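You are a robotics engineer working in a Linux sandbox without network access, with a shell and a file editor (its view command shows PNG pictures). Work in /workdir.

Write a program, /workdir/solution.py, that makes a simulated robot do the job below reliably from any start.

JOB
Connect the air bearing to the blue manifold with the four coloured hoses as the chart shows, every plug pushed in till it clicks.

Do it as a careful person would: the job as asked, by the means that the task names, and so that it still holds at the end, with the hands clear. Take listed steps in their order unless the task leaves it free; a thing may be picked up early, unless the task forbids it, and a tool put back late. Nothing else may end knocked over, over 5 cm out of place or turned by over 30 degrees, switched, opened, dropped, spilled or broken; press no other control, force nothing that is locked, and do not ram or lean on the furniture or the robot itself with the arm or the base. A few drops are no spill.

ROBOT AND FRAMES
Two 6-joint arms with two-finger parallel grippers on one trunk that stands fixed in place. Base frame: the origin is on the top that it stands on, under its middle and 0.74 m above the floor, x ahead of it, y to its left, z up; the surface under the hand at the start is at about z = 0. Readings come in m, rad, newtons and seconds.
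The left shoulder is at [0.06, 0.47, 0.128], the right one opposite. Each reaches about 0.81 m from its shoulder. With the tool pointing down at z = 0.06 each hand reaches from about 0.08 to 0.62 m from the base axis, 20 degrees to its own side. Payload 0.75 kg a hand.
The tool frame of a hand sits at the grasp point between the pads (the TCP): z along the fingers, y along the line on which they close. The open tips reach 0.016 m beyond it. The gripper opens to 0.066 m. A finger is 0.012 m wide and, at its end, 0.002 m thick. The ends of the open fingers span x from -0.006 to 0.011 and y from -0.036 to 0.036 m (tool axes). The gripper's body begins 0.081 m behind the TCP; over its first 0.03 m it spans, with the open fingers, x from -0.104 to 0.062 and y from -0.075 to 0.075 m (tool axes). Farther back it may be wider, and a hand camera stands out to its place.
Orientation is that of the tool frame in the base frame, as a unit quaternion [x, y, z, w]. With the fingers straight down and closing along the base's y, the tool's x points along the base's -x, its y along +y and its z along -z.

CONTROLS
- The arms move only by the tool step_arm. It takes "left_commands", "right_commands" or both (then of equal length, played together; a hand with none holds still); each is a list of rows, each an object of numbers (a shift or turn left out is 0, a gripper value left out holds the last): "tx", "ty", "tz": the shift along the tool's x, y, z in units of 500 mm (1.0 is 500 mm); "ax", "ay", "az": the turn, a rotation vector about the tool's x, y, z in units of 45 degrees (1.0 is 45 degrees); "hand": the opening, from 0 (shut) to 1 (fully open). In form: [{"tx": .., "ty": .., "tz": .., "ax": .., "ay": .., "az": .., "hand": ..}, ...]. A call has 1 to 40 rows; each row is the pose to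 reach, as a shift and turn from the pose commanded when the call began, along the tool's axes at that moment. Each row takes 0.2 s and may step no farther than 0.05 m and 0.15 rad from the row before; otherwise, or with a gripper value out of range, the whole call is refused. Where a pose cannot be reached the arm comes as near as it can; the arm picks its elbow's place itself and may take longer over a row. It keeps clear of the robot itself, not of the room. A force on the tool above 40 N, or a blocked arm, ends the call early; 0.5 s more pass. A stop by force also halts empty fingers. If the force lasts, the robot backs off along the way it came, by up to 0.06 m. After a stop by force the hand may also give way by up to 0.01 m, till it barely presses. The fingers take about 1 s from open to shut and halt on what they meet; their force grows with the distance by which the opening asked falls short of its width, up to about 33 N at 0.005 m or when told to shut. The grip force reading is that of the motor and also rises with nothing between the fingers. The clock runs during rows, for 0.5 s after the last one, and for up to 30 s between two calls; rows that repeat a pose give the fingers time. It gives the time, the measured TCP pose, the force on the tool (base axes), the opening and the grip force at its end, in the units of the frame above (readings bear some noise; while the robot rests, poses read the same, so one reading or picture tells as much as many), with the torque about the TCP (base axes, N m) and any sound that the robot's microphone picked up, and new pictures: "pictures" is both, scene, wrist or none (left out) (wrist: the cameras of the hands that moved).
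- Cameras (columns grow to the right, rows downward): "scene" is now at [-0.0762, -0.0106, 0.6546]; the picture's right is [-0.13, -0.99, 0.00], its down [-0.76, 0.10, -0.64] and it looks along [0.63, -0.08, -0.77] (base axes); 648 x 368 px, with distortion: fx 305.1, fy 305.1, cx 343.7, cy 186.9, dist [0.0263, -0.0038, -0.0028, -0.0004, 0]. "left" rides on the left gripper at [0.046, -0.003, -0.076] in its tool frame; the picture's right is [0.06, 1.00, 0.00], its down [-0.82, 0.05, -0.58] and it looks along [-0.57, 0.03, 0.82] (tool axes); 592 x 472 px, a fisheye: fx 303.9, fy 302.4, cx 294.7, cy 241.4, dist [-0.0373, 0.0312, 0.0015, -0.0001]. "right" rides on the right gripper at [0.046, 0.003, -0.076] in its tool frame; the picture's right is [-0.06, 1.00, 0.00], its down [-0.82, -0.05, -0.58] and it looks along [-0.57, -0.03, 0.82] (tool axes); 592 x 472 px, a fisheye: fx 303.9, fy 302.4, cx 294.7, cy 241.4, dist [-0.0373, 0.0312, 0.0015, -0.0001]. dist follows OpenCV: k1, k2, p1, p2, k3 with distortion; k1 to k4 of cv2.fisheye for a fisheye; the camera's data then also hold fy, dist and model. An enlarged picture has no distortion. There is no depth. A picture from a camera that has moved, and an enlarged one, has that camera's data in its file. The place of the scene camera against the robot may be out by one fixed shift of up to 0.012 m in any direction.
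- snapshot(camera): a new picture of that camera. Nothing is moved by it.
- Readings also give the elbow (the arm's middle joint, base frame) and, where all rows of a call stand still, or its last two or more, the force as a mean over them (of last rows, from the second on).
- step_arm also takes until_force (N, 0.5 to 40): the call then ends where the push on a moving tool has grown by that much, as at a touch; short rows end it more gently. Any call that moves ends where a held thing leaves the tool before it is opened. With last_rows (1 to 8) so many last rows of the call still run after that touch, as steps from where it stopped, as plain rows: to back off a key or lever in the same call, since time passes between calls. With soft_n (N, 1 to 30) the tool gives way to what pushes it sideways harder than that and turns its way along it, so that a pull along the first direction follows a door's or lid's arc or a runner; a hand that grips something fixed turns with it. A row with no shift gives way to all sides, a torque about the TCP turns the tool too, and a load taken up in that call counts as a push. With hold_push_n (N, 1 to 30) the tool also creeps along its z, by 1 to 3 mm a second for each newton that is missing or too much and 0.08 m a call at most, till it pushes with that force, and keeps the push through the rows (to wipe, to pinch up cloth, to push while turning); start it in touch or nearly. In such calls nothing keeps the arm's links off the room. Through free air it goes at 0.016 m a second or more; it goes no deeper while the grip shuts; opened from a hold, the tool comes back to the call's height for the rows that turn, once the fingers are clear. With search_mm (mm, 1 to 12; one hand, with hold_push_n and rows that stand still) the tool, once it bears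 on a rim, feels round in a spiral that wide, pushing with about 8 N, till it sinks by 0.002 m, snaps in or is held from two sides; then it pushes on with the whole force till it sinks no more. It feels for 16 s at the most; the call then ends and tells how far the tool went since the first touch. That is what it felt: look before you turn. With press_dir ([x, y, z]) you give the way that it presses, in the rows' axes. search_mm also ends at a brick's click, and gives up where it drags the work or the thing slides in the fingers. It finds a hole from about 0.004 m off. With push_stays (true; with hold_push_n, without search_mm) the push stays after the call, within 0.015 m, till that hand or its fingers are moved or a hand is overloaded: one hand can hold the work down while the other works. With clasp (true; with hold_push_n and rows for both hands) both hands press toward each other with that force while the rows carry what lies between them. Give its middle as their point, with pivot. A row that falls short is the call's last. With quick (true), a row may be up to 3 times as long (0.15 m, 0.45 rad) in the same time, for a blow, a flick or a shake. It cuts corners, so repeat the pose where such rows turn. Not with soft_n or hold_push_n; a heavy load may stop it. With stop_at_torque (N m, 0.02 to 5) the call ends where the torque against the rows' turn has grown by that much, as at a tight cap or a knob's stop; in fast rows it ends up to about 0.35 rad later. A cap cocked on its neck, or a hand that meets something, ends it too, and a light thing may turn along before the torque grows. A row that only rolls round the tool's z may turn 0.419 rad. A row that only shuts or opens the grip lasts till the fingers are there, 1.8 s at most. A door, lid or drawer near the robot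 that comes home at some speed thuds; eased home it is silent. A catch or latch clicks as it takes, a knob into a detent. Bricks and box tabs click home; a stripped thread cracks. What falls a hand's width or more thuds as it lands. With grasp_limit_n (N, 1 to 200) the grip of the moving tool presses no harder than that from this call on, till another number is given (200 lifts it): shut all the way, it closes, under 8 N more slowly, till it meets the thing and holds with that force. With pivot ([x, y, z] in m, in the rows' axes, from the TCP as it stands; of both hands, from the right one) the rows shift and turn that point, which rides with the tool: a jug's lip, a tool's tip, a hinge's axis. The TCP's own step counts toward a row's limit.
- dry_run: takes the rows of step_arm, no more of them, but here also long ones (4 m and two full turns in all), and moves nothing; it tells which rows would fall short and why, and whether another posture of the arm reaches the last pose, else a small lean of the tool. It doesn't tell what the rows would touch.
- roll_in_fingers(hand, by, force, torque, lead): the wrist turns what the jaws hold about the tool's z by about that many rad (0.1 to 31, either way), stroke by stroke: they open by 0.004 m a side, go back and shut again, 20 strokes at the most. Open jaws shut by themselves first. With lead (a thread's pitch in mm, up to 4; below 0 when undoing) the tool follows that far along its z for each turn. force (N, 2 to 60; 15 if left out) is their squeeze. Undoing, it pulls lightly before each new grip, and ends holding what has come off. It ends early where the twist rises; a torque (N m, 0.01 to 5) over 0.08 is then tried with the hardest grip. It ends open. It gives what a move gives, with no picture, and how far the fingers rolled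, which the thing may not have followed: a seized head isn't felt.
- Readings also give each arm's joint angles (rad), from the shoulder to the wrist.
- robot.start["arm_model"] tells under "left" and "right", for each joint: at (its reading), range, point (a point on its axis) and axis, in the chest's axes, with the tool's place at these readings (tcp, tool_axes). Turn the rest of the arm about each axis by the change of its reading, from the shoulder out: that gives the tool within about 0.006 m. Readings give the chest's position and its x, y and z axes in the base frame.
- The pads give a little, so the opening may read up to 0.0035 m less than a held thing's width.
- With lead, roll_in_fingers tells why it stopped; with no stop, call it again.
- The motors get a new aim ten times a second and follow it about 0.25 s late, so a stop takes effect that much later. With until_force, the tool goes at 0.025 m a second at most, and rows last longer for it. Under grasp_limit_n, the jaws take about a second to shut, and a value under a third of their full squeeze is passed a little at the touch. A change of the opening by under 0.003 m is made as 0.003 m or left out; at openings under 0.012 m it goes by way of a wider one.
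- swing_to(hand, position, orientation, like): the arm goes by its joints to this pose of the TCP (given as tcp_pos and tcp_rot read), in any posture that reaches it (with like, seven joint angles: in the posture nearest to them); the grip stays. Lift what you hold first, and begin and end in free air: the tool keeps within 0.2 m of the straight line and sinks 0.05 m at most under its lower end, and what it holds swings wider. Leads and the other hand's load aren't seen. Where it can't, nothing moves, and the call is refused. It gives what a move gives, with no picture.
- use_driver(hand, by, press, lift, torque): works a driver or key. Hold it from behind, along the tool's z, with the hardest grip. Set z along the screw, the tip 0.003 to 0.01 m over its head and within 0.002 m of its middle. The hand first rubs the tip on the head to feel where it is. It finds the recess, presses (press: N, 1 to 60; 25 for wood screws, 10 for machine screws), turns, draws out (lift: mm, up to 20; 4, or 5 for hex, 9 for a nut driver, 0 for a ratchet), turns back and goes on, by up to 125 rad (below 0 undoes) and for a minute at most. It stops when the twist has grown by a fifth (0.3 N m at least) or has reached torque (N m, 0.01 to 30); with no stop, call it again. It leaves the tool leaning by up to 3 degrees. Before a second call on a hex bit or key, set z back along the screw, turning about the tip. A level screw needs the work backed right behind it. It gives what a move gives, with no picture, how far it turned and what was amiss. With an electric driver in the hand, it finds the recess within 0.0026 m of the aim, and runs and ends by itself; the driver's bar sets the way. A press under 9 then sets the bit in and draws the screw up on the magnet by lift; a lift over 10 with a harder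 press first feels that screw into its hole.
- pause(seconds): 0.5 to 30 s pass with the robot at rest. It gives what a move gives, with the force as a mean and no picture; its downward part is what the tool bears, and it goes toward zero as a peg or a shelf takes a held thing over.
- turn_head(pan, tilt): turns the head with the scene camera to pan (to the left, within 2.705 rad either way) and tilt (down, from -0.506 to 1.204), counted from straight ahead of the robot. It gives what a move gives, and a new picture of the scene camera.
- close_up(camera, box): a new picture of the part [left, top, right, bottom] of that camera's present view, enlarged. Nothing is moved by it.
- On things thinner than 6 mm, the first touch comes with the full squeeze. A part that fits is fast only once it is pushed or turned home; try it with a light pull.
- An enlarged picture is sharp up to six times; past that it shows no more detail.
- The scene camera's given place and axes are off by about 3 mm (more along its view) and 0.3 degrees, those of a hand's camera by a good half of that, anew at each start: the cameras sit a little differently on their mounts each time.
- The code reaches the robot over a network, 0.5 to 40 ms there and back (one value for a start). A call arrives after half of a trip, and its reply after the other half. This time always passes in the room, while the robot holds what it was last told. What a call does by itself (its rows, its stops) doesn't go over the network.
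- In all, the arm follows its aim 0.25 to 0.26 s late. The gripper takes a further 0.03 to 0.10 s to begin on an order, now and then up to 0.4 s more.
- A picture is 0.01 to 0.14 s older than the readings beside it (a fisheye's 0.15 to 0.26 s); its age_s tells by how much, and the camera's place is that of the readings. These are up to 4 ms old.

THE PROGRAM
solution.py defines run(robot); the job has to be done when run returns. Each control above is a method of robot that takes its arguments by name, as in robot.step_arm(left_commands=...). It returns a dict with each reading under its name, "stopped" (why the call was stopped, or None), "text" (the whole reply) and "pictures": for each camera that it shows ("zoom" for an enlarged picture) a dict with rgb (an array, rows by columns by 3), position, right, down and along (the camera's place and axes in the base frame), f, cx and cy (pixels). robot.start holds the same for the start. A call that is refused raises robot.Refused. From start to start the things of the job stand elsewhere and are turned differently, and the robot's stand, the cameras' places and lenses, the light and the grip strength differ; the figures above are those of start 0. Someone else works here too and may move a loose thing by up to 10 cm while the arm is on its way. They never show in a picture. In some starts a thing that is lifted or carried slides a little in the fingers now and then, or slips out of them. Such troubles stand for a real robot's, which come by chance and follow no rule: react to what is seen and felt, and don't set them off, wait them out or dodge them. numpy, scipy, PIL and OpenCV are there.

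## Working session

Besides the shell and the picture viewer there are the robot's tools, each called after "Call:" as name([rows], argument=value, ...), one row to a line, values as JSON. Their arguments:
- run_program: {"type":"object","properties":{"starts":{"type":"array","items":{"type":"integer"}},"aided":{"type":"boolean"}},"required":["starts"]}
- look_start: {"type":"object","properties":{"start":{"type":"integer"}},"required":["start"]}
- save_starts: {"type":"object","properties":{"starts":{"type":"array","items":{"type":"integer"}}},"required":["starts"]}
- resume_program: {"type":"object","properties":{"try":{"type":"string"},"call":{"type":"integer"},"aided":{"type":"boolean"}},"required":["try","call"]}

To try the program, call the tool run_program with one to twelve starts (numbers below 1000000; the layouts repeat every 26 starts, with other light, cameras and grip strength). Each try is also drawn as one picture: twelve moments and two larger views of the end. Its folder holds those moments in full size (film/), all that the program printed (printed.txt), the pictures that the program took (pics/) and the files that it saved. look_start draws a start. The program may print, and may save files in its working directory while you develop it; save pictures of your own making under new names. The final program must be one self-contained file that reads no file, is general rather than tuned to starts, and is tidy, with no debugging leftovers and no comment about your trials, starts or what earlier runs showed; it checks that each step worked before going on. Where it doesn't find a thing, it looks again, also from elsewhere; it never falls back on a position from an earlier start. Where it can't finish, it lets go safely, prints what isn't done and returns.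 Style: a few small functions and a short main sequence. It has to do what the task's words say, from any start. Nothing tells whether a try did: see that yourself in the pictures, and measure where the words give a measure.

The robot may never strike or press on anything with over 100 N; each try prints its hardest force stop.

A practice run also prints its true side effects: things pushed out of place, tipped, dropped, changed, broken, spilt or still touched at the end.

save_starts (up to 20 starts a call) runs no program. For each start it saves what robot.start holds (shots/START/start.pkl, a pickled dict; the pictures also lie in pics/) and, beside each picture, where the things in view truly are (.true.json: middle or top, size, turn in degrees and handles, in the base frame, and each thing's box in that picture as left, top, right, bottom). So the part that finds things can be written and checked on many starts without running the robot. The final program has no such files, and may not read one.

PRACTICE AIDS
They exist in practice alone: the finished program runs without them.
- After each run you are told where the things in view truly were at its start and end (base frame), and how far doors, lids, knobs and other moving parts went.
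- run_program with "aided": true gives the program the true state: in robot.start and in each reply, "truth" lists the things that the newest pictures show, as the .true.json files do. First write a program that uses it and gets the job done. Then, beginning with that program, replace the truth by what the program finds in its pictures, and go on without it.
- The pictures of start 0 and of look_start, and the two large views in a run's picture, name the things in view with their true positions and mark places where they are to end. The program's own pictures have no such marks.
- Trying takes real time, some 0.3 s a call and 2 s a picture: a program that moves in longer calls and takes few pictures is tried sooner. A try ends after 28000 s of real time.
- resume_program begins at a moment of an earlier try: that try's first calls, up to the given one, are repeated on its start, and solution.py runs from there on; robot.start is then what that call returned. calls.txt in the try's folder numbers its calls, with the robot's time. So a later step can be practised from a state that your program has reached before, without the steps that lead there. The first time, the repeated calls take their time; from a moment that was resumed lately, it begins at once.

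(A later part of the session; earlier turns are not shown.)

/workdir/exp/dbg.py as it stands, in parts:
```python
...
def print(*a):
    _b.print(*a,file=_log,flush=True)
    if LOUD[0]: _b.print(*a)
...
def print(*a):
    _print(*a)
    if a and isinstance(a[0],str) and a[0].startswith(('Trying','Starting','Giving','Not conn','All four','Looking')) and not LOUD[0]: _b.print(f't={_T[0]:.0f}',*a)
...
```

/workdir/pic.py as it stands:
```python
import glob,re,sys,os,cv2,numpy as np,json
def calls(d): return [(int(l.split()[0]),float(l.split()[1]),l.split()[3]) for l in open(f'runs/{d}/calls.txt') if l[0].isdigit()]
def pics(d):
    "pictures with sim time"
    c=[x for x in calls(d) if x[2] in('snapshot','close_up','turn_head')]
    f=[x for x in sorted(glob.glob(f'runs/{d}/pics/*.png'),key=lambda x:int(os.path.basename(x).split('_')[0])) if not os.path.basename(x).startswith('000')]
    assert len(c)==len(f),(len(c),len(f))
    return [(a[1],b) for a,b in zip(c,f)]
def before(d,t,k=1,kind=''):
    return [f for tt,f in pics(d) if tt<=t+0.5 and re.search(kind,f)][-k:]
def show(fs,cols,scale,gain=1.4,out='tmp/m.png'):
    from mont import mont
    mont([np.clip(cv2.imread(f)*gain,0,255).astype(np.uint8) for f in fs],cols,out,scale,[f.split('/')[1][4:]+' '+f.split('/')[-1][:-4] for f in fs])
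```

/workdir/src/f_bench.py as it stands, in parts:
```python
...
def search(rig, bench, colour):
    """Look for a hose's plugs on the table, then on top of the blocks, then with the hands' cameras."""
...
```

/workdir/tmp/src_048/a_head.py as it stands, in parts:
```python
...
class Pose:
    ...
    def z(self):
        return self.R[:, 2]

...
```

View /workdir/runs/049_start27/film.png

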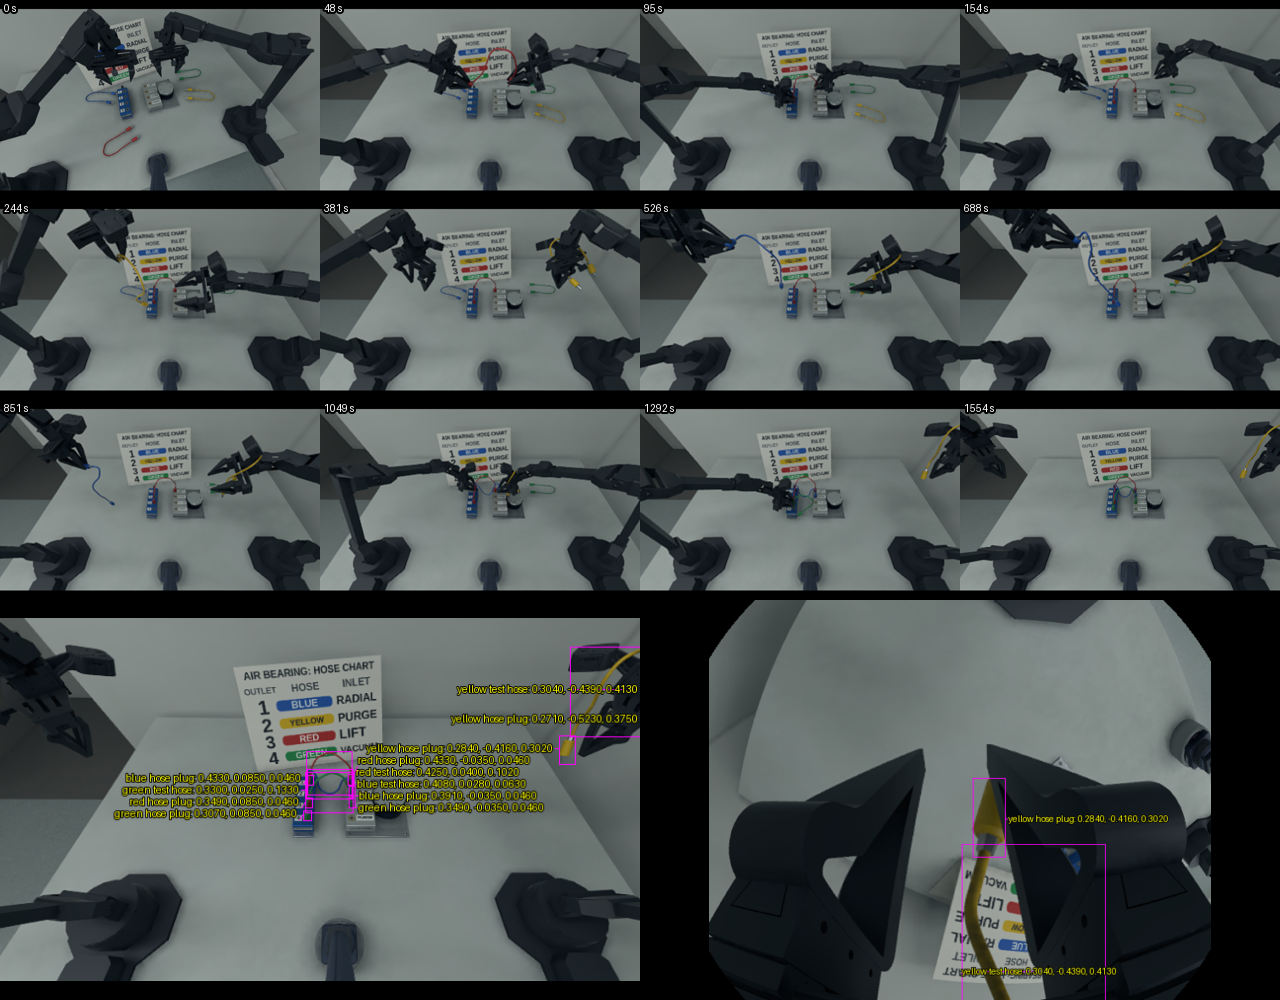

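```bash
cd /workdir && sed -n 345,432p runs/049_start27/log.txt | cut -c1-170; python3 - <<'E'
from pic import *
p=pics('049_start27')
a=[f for t,f in p if 236<t<320]
print(len(a))
show(a[:20],5,0.55)
E
```

```text
    find_plug [0.195 0.101 0.226] [ 0.306 -0.062 -0.95 ] moved [ 9. -7.  3.]
t=247.8 r [0.193 0.087 0.234] err [ 0.9 -0.2 -1.5] 0.3° F [-3.7, -14.0, -4.9] op 0.0661 q [ 0.19  0.73 -0.41]
pic 89 right
    find_plug [0.203 0.098 0.224] [ 0.163 -0.502 -0.849] moved [ 9. -3. -2.]
t=249.1 r [0.199 0.099 0.233] err [-3.   0.8  0.5] 0.1° F [-4.0, -12.5, -4.3] op 0.0661 q [ 0.19  0.74 -0.42]
pic 90 right
    find_plug [0.198 0.103 0.225] [ 0.113 -0.545 -0.831] moved [-6.  5.  1.]
t=250.2 r [0.2   0.103 0.234] err [ 3.6 -1.2  0.5] 0.1° F [-4.4, -14.6, -5.8] op 0.0661 q [ 0.19  0.75 -0.41]
pic 91 right
    find_plug [0.195 0.103 0.227] [ 0.094 -0.543 -0.834] moved [-3.  0.  2.]
t=251.3 r [0.194 0.105 0.234] err [-0.5  0.8 -1. ] 0.2° F [-1.0, -4.6, -0.5] op 0.0661 q [ 0.17  0.75 -0.39]
pic 92 right
    find_plug [0.192 0.104 0.229] [ 0.067 -0.536 -0.842] moved [-3.  0.  2.]
    grip right 0.0125 33.2
pic 93 left
    held_plug left p [ 7.2 -0.1  5.9] z [0.734 0.024 0.678] lean 47 above 9.3 ok True
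pic 94 right
    held_plug right p [ 3.4 -0.7  2.6] z [ 0.989 -0.01   0.146] lean 82 above 3.7 ok False
t=256.1 l [0.25  0.081 0.298] err [-0.1  0.8 -1.9] 0.4° F [6.9, -6.8, 4.3] op 0.0144 q [ 0.78  0.85 -1.04]
t=256.1 r [ 0.251 -0.077  0.297] err [ 1.4  2.9 -3.2] 0.2° F [6.1, 8.8, 3.2] op 0.0125 q [ 0.79  0.84 -1.04]
t=258.3 l [0.249 0.153 0.412] err [-1.4  3.5  4.6] 0.9° F [-6.1, 9.7, -13.8] op 0.0144 q [ 0.12  2.11 -0.52]
t=258.3 r [0.246 0.075 0.251] err [-1.2 -4.8  4. ] 0.3° F [-3.9, -9.7, -0.3] op 0.0125 q [ 1.7   0.47 -1.85]
    grip right 0.0661 0.0
t=260.9 r [ 0.247 -0.017  0.249] err [ 0.6  7.1 -2.2] 0.3° F [6.6, 9.6, -1.2] op 0.0661 q [ 1.75  0.61 -1.97]
pic 95 left
    held_plug left p [6.5 0.  6.2] z [0.737 0.024 0.676] lean 48 above 9.0 ok True
t=263.4 l [0.25  0.149 0.407] err [ 0.3 -0.6  0.1] 0.6° F [-4.4, 9.4, -10.7] op 0.0144 q [ 0.11  2.12 -1.39]
t=263.4 r [ 0.179 -0.015  0.29 ] err [-1.  -4.3 -8.3] 0.7° F [1.0, -0.7, -6.0] op 0.0661 q [ 1.24  0.42 -1.37]
pic 96 right
    find_plug [0.184 0.1   0.227] [ 0.239 -0.281 -0.929] moved [ -5. -15. -20.]
    hose_aside -2
t=269.1 r [0.183 0.053 0.246] err [ 0.4 -1.8  9.9] 0.9° F [-4.0, -12.4, -5.5] op 0.0661 q [ 0.17  1.08 -0.32]
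pic 97 right
    find_plug [0.207 0.095 0.222] [ 0.177 -0.451 -0.875] moved [23. -5. -5.]
t=270.4 r [0.205 0.086 0.232] err [-1.2  1.7  0.9] 0.3° F [-7.1, -20.2, -9.3] op 0.0661 q [ 0.18  1.52 -0.29]
pic 98 right
    find_plug [0.203 0.099 0.227] [ 0.228 -0.412 -0.882] moved [-5.  4.  5.]
t=271.5 r [0.203 0.103 0.242] err [1.5 2.5 5.6] 0.8° F [-1.7, -3.5, 1.4] op 0.0661 q [ 0.18  1.65 -0.25]
pic 99 right
    find_plug [0.2   0.098 0.231] [ 0.17  -0.476 -0.863] moved [-2. -1.  4.]
t=272.6 r [0.2   0.101 0.223] err [  0.7   1.7 -17.2] 1.5° F [7.1, 24.5, 6.9] op 0.0661 q [ 0.16  1.62 -0.24]
pic 100 right
    find_plug [0.198 0.102 0.227] [ 0.165 -0.455 -0.875] moved [-2.  4. -4.]
t=273.7 r [0.198 0.101 0.241] err [ 0.8 -2.5  4.2] 0.2° F [-3.0, -10.6, -7.5] op 0.0661 q [ 0.17  1.66 -0.24]
pic 101 right
    find_plug [0.195 0.103 0.234] [ 0.153 -0.44  -0.885] moved [-3.  1.  6.]
    grip right 0.0144 32.7
pic 102 left
    held_plug left p [7.2 0.1 5.8] z [0.737 0.021 0.676] lean 47 above 9.2 ok True
pic 103 right
    held_plug right p [ 3.5 -0.7  6.7] z [ 0.742 -0.048  0.669] lean 48 above 7.1 ok True
   >> step_arm ['stopped in row 8 (right hand): the force on the tool passed its limit at 40 N (the readings are from after the stop); the commanded pose is now the measu
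Trying again: a move was stopped (stopped in row 8 (right hand): the force on the tool passed its limit at 40 N (the readings are from after the stop); the commanded pose
t=279.8 r [0.252 0.012 0.266] err [ -2.8   0.3 -13.7] 2.4° F [-7.2, -9.3, -17.7] op 0.0144 q [ 0.4   1.31 -0.49]
pic 104 left
    held_plug left p [4.4 0.2 8.4] z [0.959 0.004 0.282] lean 74 above 6.6 ok False
pic 105 right
    held_plug right p [ 3.2 -0.9  6.4] z [ 0.741 -0.043  0.67 ] lean 48 above 6.7 ok True
   >> step_arm ['stopped in row 3 (right hand): the force on the tool passed its limit at 40 N (the readings are from after the stop); the commanded pose is now the measu
Trying again: a move was stopped (stopped in row 3 (right hand): the force on the tool passed its limit at 40 N (the readings are from after the stop); the commanded pose
pic 106 left
    held_plug left p [5.  0.4 6.8] z [ 0.963 -0.007  0.269] lean 74 above 6.6 ok False
pic 107 right
    held_plug right p [ 2.9 -1.1  5.2] z [ 0.742 -0.048  0.669] lean 48 above 5.7 ok False
   >> step_arm ['stopped in row 4 (right hand): the force on the tool passed its limit at 40 N (the readings are from after the stop); the commanded pose is now the measu
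Trying again: a move was stopped (stopped in row 4 (right hand): the force on the tool passed its limit at 40 N (the readings are from after the stop); the commanded pose
pic 108 left
    held_plug left p [4.  0.6 6.4] z [ 1.    -0.015 -0.028] lean 92 above 3.8 ok False
pic 109 right
    held_plug right p [ 3.3 -0.7  6.2] z [ 0.74  -0.042  0.671] lean 48 above 6.6 ok True
   >> step_arm ['stopped in row 4 (right hand): the force on the tool passed its limit at 40 N (the readings are from after the stop); the commanded pose is now the measu
Trying again: a move was stopped (stopped in row 4 (right hand): the force on the tool passed its limit at 40 N (the readings are from after the stop); the commanded pose
pic 110 left
    held_plug left p [2.  0.3 7.4] z [ 0.937 -0.027 -0.348] lean 110 above -0.7 ok False
pic 111 right
    held_plug right p [ 3.4 -0.9  6.1] z [ 0.738 -0.04   0.673] lean 48 above 6.7 ok True
   >> step_arm ['stopped in row 4 (right hand): the force on the tool passed its limit at 40 N (the readings are from after the stop); the commanded pose is now the measu
Trying again: a move was stopped (stopped in row 4 (right hand): the force on the tool passed its limit at 40 N (the readings are from after the stop); the commanded pose
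pic 112 left
    held_plug left p [1.4 0.4 8.2] z [ 0.91  -0.001 -0.415] lean 115 above -2.2 ok False
pic 113 right
    held_plug right p [ 3.5 -1.   6.5] z [ 0.741 -0.038  0.67 ] lean 48 above 7.0 ok True
   >> step_arm ['stopped in row 4 (right hand): the force on the tool passed its limit at 40 N (the readings are from after the stop); the commanded pose is now the measu
Trying again: a move was stopped (stopped in row 4 (right hand): the force on the tool passed its limit at 40 N (the readings are from after the stop); the commanded pose
t=290.4 l [0.235 0.135 0.33 ] err [ 1.1 -4.2 -0.5] 0.4° F [5.3, -6.2, 2.9] op 0.0 q [ 0.89  1.04 -1.18]
t=292.9 r [ 0.254 -0.22   0.454] err [ 4.  -0.3 -5.6] 1.0° F [-1.1, 2.1, -6.5] op 0.0144 q [ 1.33  1.36 -1.27]
t=292.9 l [0.249 0.15  0.301] err [-0.6  0.2  0.6] 0.6° F [6.2, -4.5, 3.8] op 0.0 q [ 0.99  0.97 -1.29]
t=296.1 r [ 0.251 -0.221  0.46 ] err [ 1.4 -0.9 -0.2] 0.3° F [-0.2, -1.4, -6.1] op 0.0144 q [1.33 1.36 0.3 ]
30
```

View /workdir/tmp/m.png

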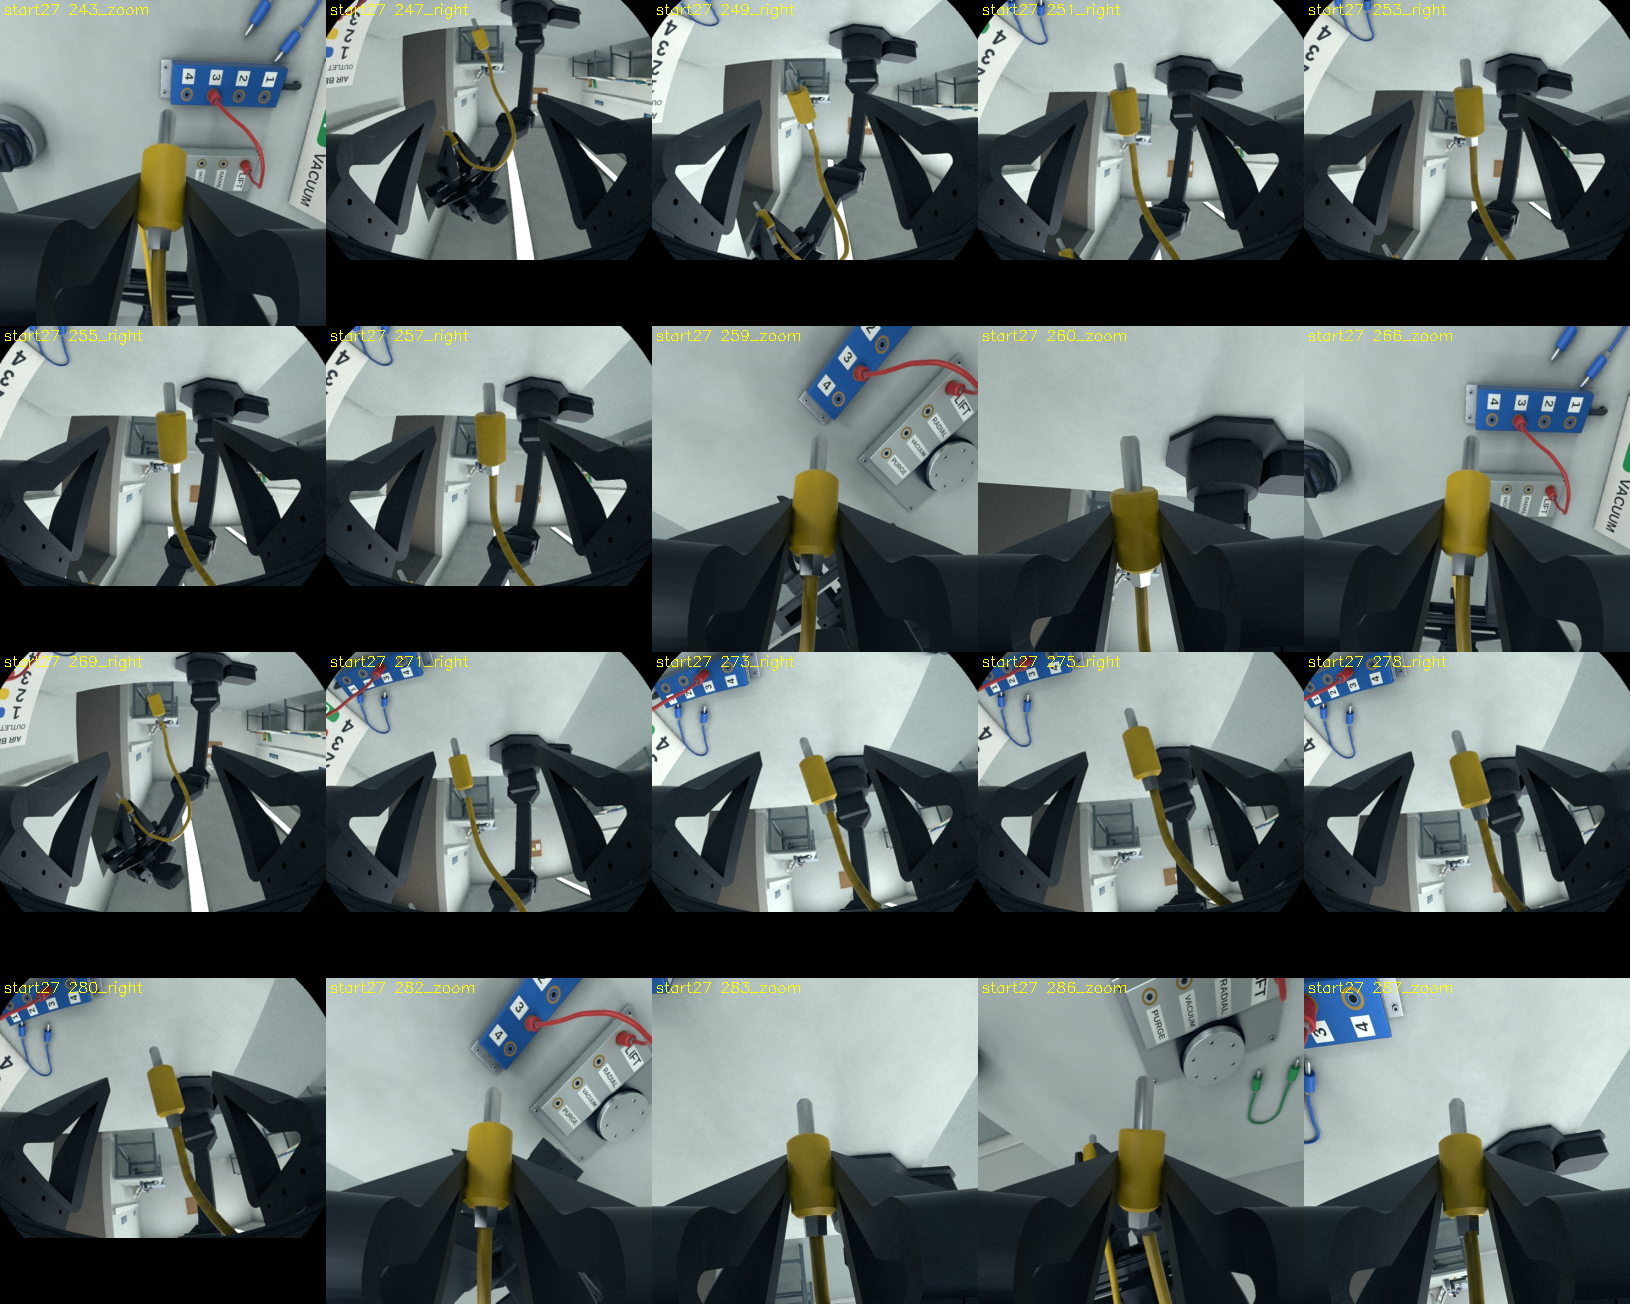

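```bash
cd /workdir && cat > th2.py <<'E'
import glob,re,sys,numpy as np,pickle
np.set_printoptions(precision=2,suppress=True,linewidth=200)
vec=lambda s:np.array(s.replace(',',' ').split(),float)
R=[]
for f in sorted(glob.glob('runs/04[5-9]_start*/log.txt')+glob.glob('runs/05[0-9]_start*/log.txt')):
    L=[l for l in open(f).read().split('\n') if not l.startswith('pic')]
    for i,l in enumerate(L):
        if l.startswith('====='): col=l.split()[1]
        if 'hose_aside' in l:
            m=re.search(r'find_plug \[(.*?)\] \[(.*?)\] moved \[(.*?)\]',L[i-1]); p,z,mv=map(vec,m.groups())
            m=re.match(r't=([\d.]+) (\w) \[(.*?)\]',L[i-2]); t,h=float(m[1]),m[2]
            m=re.match(r't=[\d.]+ \w \[(.*?)\].* q \[(.*?)\]',L[i-3]); top,q=vec(m[1]),vec(m[2])
            hl=int(re.search(r'lean (\d+)',L[i-4])[1])
            s=1 if h=='r' else -1
            exp=p-mv/1000
            roll=0 if abs(exp[0]-0.25)<0.025 else (1 if exp[0]<0.25 else -1)
            out='?';fmax=0;n=0;zs=[]
            for k in L[i+1:i+30]:
                m=re.match(r't=.* F \[(.*?)\]',k)
                if m and out=='?': fmax=max(fmax,np.linalg.norm(vec(m[1]))); n+=1
                m=re.search(r'find_plug \[(.*?)\] \[(.*?)\]',k)
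                if m: zs.append(vec(m[2]))
                if k.startswith('Trying'): out=k[14:36]; break
                m=re.match(r'\s+held_plug (\w)\w+ .*lean (\d+) above (.*) ok (\w+)',k)
                if m and m[1]==h: out=f'{m[4]} {m[2]} {m[3]}'; break
            R.append(dict(run=f[5:-8],t=t,col=col,h=h,hl=hl,roll=roll,x=p[0]-top[0],back=(top[1]-p[1])*s,drop=top[2]-p[2],zx=z[0],zy=z[1]*s,zy2=zs[0][1]*s if zs else 9,aside=int(l.split()[1]),out=out,f=fmax,n=n))
pickle.dump(R,open('tmp/hang.pkl','wb'))
def line(r): return f"{r['run']:14s} {r['t']:4.0f} {r['col']:6s} {r['h']} hl {r['hl']:3d} roll {r['roll']:2d} x {r['x']*1000:4.0f} back {r['back']*1000:4.0f} drop {r['drop']*1000:4.0f} z {r['zx']:5.2f} {r['zy']:5.2f} {r['zy2']:5.2f} as {r['aside']:4d} F {r['f']:3.0f} n {r['n']} {r['out']}"
if __name__=='__main__':
    G=[r for r in R if r['out'].startswith('True') and r['roll']==0]
    print(len(R),len(G))
    for k in ('x','back','drop','zx','zy','zy2','aside','f'): print(k,np.percentile([r[k] for r in G],[0,1,5,50,95,99,100]).round(3))
    for r in R:
        if not r['out'].startswith('True') or r['roll'] or r['f']>19: print(line(r))
E
python3 th2.py
```

```text
Traceback (most recent call last):
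  File "/workdir/th2.py", line 11, in <module>
    m=re.match(r't=([\d.]+) (\w) \[(.*?)\]',L[i-2]); t,h=float(m[1]),m[2]
                                                               ~^^^
TypeError: 'NoneType' object is not subscriptable
```

```bash
cd /workdir && cat mk.sh && wc -l src/*.py && cat src/a_head.py src/e_arms.py
```

```text
#!/bin/bash
cd /workdir && cat src/*.py exp/dbg.py "$@" > solution.py && python3 -c "import ast;ast.parse(open('solution.py').read())"
  224 src/a_head.py
  112 src/b_vision.py
   81 src/c_spot.py
   51 src/d_chart.py
   94 src/e_arms.py
   99 src/f_bench.py
  183 src/g_handle.py
  203 src/h_insert.py
   61 src/i_main.py
 1108 total
"""Connect the air bearing to the manifold with four hoses, as the chart shows."""
import itertools

import cv2
import numpy as np
from scipy.optimize import least_squares, linear_sum_assignment
from scipy.spatial.transform import Rotation

UP = np.array([0.0, 0.0, 1.0])
SOCKET_Z, PITCH = 0.0365, 0.042
RING_INNER, RING_OUTER = 0.00673, 0.00942
# Plug outlines as (distance from the body's middle towards the tip, radius).
BODY = np.array([(-0.014, 0.006), (-0.012, 0.008), (0.013, 0.008), (0.014, 0.007)])
STEM = np.array([(0.014, 0.003), (0.0283, 0.003), (0.0298, 0.002)])
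TIP = STEM[-1, 0]
PATCH = (0.62, 0.66)  # the part of the table that one picture is searched for plugs in
COLOURS = ("red", "yellow", "blue", "green")
SIDES = {"left": 1, "right": -1}
SHOULDER = (0.06, 0.47, 0.128)
PARKED = [0.09, -0.41, 0.0, 1.67, 0.0, 1.89, -0.61]  # joint angles of an arm that is out of the way
LEAN = 48  # degrees between the fingers and a plug that is held for pushing in
HOLD = 0.0065  # how far above the middle of its body such a plug is held


class Setback(Exception):
    """A step did not work; the message says what was seen or felt."""


# ---------------------------------------------------------------- geometry

def unit(v):
    return v / np.linalg.norm(v, axis=-1, keepdims=True)


def distance(a, b):
    return np.linalg.norm(a - b, axis=-1)


def heading(degrees):
    return np.array([np.cos(np.radians(degrees)), np.sin(np.radians(degrees)), 0.0])


def azimuth(v):
    return np.degrees(np.arctan2(v[1], v[0]))


def wrap(degrees):
    return (degrees + 180) % 360 - 180


def angle(a, b):
    return np.degrees(np.arccos(np.clip(unit(a) @ unit(b), -1, 1)))


def turn(vector):
    return Rotation.from_rotvec(vector).as_matrix()


def turn_between(a, b):
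    axis = np.cross(a, b)
    return turn(axis / (np.linalg.norm(axis) + 1e-12) * np.radians(angle(a, b)))


def axes(z, x):
    """The rotation with this z axis and its x axis as near to x as can be."""
    z = unit(z)
    x = unit(x - z * (x @ z))
    return np.column_stack([x, np.cross(z, x), z])


class Pose:
    """A rigid transform; pose(points) applies it and a @ b chains two."""

    def __init__(self, p=(0, 0, 0), R=np.eye(3)):
        self.p, self.R = np.array(p, float), np.array(R, float)

    def __call__(self, points):
        return np.asarray(points) @ self.R.T + self.p

    def __matmul__(self, other):
        return Pose(self(other.p), self.R @ other.R)

    @property
    def z(self):
        return self.R[:, 2]

    def inverse(self):
        return Pose(-self.R.T @ self.p, self.R.T)

    def shifted(self, shift):
        return Pose(self.p + shift, self.R)

    def turned(self, R, pivot):
        return Pose(pivot + R @ (self.p - pivot), R @ self.R)


# ---------------------------------------------------------------- pictures

def white_balanced(rgb):
    """The picture without the colour cast of its grey parts."""
    pixels = np.r_[rgb[::5, ::5].reshape(-1, 3), [[128, 128, 128]]]
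    grey = pixels[(pixels.min(1) > 0.72 * pixels.max(1)) & (pixels.min(1) > 40) & (pixels.max(1) < 250)]
    return (rgb / np.median(grey / grey.mean(1, keepdims=True), axis=0)).astype(np.float32)


class View:
    """A picture with its camera."""

    def __init__(self, picture):
        self.rgb = white_balanced(picture["rgb"])
        self.pose = Pose(picture["position"], axes(np.array(picture["along"]), np.array(picture["right"])))
        self.f = np.array([picture["f"], picture.get("fy", picture["f"])])
        self.c = np.array([picture["cx"], picture["cy"]])
        self.fisheye = picture.get("model") == "fisheye"
        self.dist = np.array(picture.get("dist", np.zeros(5)), float)

    def project(self, points):
        q = self.pose.inverse()(points)
        if self.fisheye:
            r = np.hypot(q[..., :1], q[..., 1:2]) + 1e-12
            t = np.minimum(np.arctan2(r, q[..., 2:]), 1.5)
            return q[..., :2] / r * t * np.polyval(np.r_[self.dist[::-1], 1], t * t) * self.f + self.c
        n = np.clip(q[..., :2] / np.maximum(q[..., 2:], 1e-6), -2.5, 2.5)
        k1, k2, p1, p2, _ = self.dist
        rr, tangential = (n * n).sum(-1, keepdims=True), np.array([p2, p1])
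        n = n * (1 + k1 * rr + k2 * rr * rr + 2 * (n @ tangential)[..., None]) + rr * tangential
        return n * self.f + self.c

    def rays(self, pixels):
        K = np.array([[self.f[0], 0, self.c[0]], [0, self.f[1], self.c[1]], [0, 0, 1]])
        undistort = cv2.fisheye.undistortPoints if self.fisheye else cv2.undistortPoints
        n = undistort(np.array(pixels, float).reshape(-1, 1, 2), K, self.dist).reshape(-1, 2)
        return unit(np.c_[n, np.ones(len(n))] @ self.pose.R.T)

    def on_level(self, pixels, z):
        rays = self.rays(pixels)
        return self.pose.p + rays * (z - self.pose.p[2]) / rays[:, 2:]

    def shows(self, pixels, margin=2):
        return ((pixels >= margin) & (pixels < np.array(self.rgb.shape[1::-1]) - margin - 1)).all(-1)

    def flatten(self, plane, size, step):
        """The picture laid onto the x-y plane of a pose, and the points of that plane."""
        x, y = (np.arange(-s / 2, s / 2, step) for s in size)
        points = plane(np.stack([*np.meshgrid(x, y), np.zeros((len(y), len(x)))], -1))
        return sample(self.rgb, self.project(points), cv2.BORDER_CONSTANT), points


def sample(image, pixels, border=cv2.BORDER_REPLICATE):
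    return cv2.remap(image, pixels.astype(np.float32), None, cv2.INTER_LINEAR, borderMode=border)


def blur(image, sigma):
    return cv2.GaussianBlur(image, (0, 0), sigma)


def tint(rgb, colour):
    """How strongly each pixel leans to a hose colour; grey gives 0."""
    r, g, b = np.moveaxis(rgb, -1, 0)
    return {"red": r - np.maximum(g, b) - np.maximum(g - b, 0), "green": g - np.maximum(r, b),
            "blue": b - np.maximum(r, g), "yellow": np.minimum(r - b, 1.5 * (g - b))}[colour]


def find_edges(image, pixels, normals, reach):
    """Where an image falls off along each normal: the offsets and the edges' strengths."""
    step = max(reach / 12, 0.5)
    t = np.arange(-reach - 2 * step, reach + 2.5 * step, step)
    along = normals[:, ::-1] * [1, -1]
    profile = sum(sample(image, (pixels + s * along)[:, None] + normals[:, None] * t[:, None]) for s in (-1.5, 0, 1.5))
    fall = (profile[:, :-2] - profile[:, 2:]) / 3
    fall = np.linalg.norm(fall, axis=2) if fall.ndim == 3 else fall
    t = t[1:-1]
    k = 1 + np.argmax((np.sqrt(np.maximum(fall, 0)) * np.exp(-0.5 * (t / reach) ** 2))[:, 1:-1], axis=1)
    before, peak, after = (fall[np.arange(len(k)), k + i] for i in (-1, 0, 1))
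    within = np.clip(0.5 * (before - after) / np.minimum(before - 2 * peak + after, -1e-6), -0.5, 0.5)
    return t[k] + within * step, np.where(peak >= np.maximum(before, after), peak, 0)


def fit_outline(view, outline, guess, pivot, slack, reaches):
    """Move a model till its outline lies on the picture's edges.

    outline(pose) yields (edge image, model points, outward normals in the picture). The model turns
    about the pivot; slack is its likely error (m, rad); reaches are the edge search widths (m).
    Returns the pose and the share of the outline that the picture bears out.
    """
    centre = guess(pivot)
    scale = view.f[0] / distance(centre, view.pose.p)
    x, sigma = np.zeros(6), np.repeat(slack, 3)

    def place(x):
        return guess.turned(turn(x[3:]), centre).shifted(x[:3])

    for reach in reaches:
        reach, found = max(reach * scale, 2.5), []
        for image, points, normals in outline(place(x)):
            pixels = view.project(place(x)(points))
            seen = view.shows(pixels)
            if seen.any():
                offsets, strength = find_edges(image, pixels[seen], normals[seen], reach)
                found.append((points[seen], normals[seen], pixels[seen] + normals[seen] * offsets[:, None],
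                              np.clip(strength / 5 - 0.4, 0, 1)))
        if not found:
            return guess, 0.0
        points, normals, edges, trust = map(np.concatenate, zip(*found))
        width = max(reach / 4, 0.8)

        def misses(x):
            return ((view.project(place(x)(points)) - edges) * normals).sum(1) / width

        for _ in range(3):
            weight = 0.5 * np.sqrt(trust / (1 + misses(x) ** 2))
            x = least_squares(lambda x: np.r_[misses(x) * weight, x / sigma], x,
                              method="lm", x_scale=sigma, max_nfev=15).x
    return place(x), float(np.mean(trust * (np.abs(misses(x)) < 2)))


def best(fits):
    """The best of some (pose, quality) pairs."""
    return max(fits, key=lambda fit: fit[1])


def circle(radius, count):
    t = np.arange(count) * 2 * np.pi / count
    return radius * np.c_[np.cos(t), np.sin(t), np.zeros(count)]


# ---------------------------------------------------------------- robot

def tool(azimuth, tilt=0):
    """The tool's orientation when it points down, tilted up towards an azimuth, with its camera behind."""
    return axes(heading(azimuth) * np.sin(np.radians(tilt)) - UP * np.cos(np.radians(tilt)), -heading(azimuth) - UP)


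def mirrored(hand, x, y, z):
    return np.array([x, y * SIDES[hand], z])


def other(hand):
    return "right" if hand == "left" else "left"


def arm_azimuth(hand, position):
    return azimuth(position - mirrored(hand, *SHOULDER))


def tool_azimuth(hand, pose):
    """The tool's azimuth, counted on from the direction in which its arm points."""
    arm = arm_azimuth(hand, pose.p)
    return arm + wrap(azimuth(pose.R[:, 1]) - 90 - arm)


class Rig:
    """The robot with its latest readings."""

    def __init__(self, robot):
        self.robot, self.state = robot, dict(robot.start)

    def call(self, control, **arguments):
        reply = getattr(self.robot, control)(**arguments)
        self.state.update(reply)
        return reply

    def pose(self, hand):
        return Pose(self.state[hand + "_tcp_pos"], Rotation.from_quat(self.state[hand + "_tcp_rot"]).as_matrix())

    def force(self, hand):
        return np.array(self.state[hand + "_ft_force"])

    def holds(self, hand):
        return 0.003 < self.state[hand + "_opening"] < 0.018

    def holders(self):
        return [hand for hand in SIDES if self.holds(hand)]

    def look(self, camera, box=None):
        if box is None:
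            return View(self.call("snapshot", camera=camera)["pictures"][camera])
        return View(self.call("close_up", camera=camera, box=[int(side) for side in box])["pictures"]["zoom"])

    def zoom(self, scene, middle, half):
        """An enlarged scene picture of the box with this middle and half size."""
        pixels = scene.project(middle + half * (2 * np.array(list(np.ndindex(2, 2, 2))) - 1))
        return self.look("scene", np.clip([pixels.min(0), pixels.max(0)], 0, scene.rgb.shape[1::-1]).ravel())

    def move(self, goals, step=0.035, opening=None):
        """Take the hands straight to their goal poses, arriving together; the opening is for empty hands."""
        ways, commands = {}, {}
        for hand, goal in goals.items():
            way = self.pose(hand).inverse() @ goal
            ways[hand] = np.r_[way.p, Rotation.from_matrix(way.R).as_rotvec()]
        count = max(max(np.linalg.norm(way[:3]) / step, np.linalg.norm(way[3:]) / 0.13) for way in ways.values())
        count = int(np.clip(np.ceil(count), 1, 39))
        for hand, way in ways.items():
            way = way / np.repeat([0.5, np.pi / 4], 3)
            rows = [dict(zip(("tx", "ty", "tz", "ax", "ay", "az"), (way * min(k / count, 1)).tolist()))
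                    for k in range(1, count + 2)]
            if opening is not None and not self.holds(hand):
                rows[0]["hand"] = opening / 0.066
            commands[hand + "_commands"] = rows
        reply = self.call("step_arm", **commands)
        if reply["stopped"]:
            raise Setback(f"a move was stopped ({reply['stopped']})")
        return reply

    def swing(self, goals, **options):
        """A move whose turn about the vertical goes the way that the wrist allows."""
        middles = {}
        for hand, goal in goals.items():
            start = self.pose(hand)
            first, last = tool_azimuth(hand, start), tool_azimuth(hand, goal)
            if abs(last - first) > 110:
                middles[hand] = Pose(np.maximum((start.p + goal.p) / 2, [-1, -1, 0.27]), tool((first + last) / 2))
        if middles:
            self.move(middles, **options)
        self.move(goals, **options)

    def grip(self, hand, opening):
        return self.call("step_arm", **{hand + "_commands": [{"hand": opening / 0.066}]})
```

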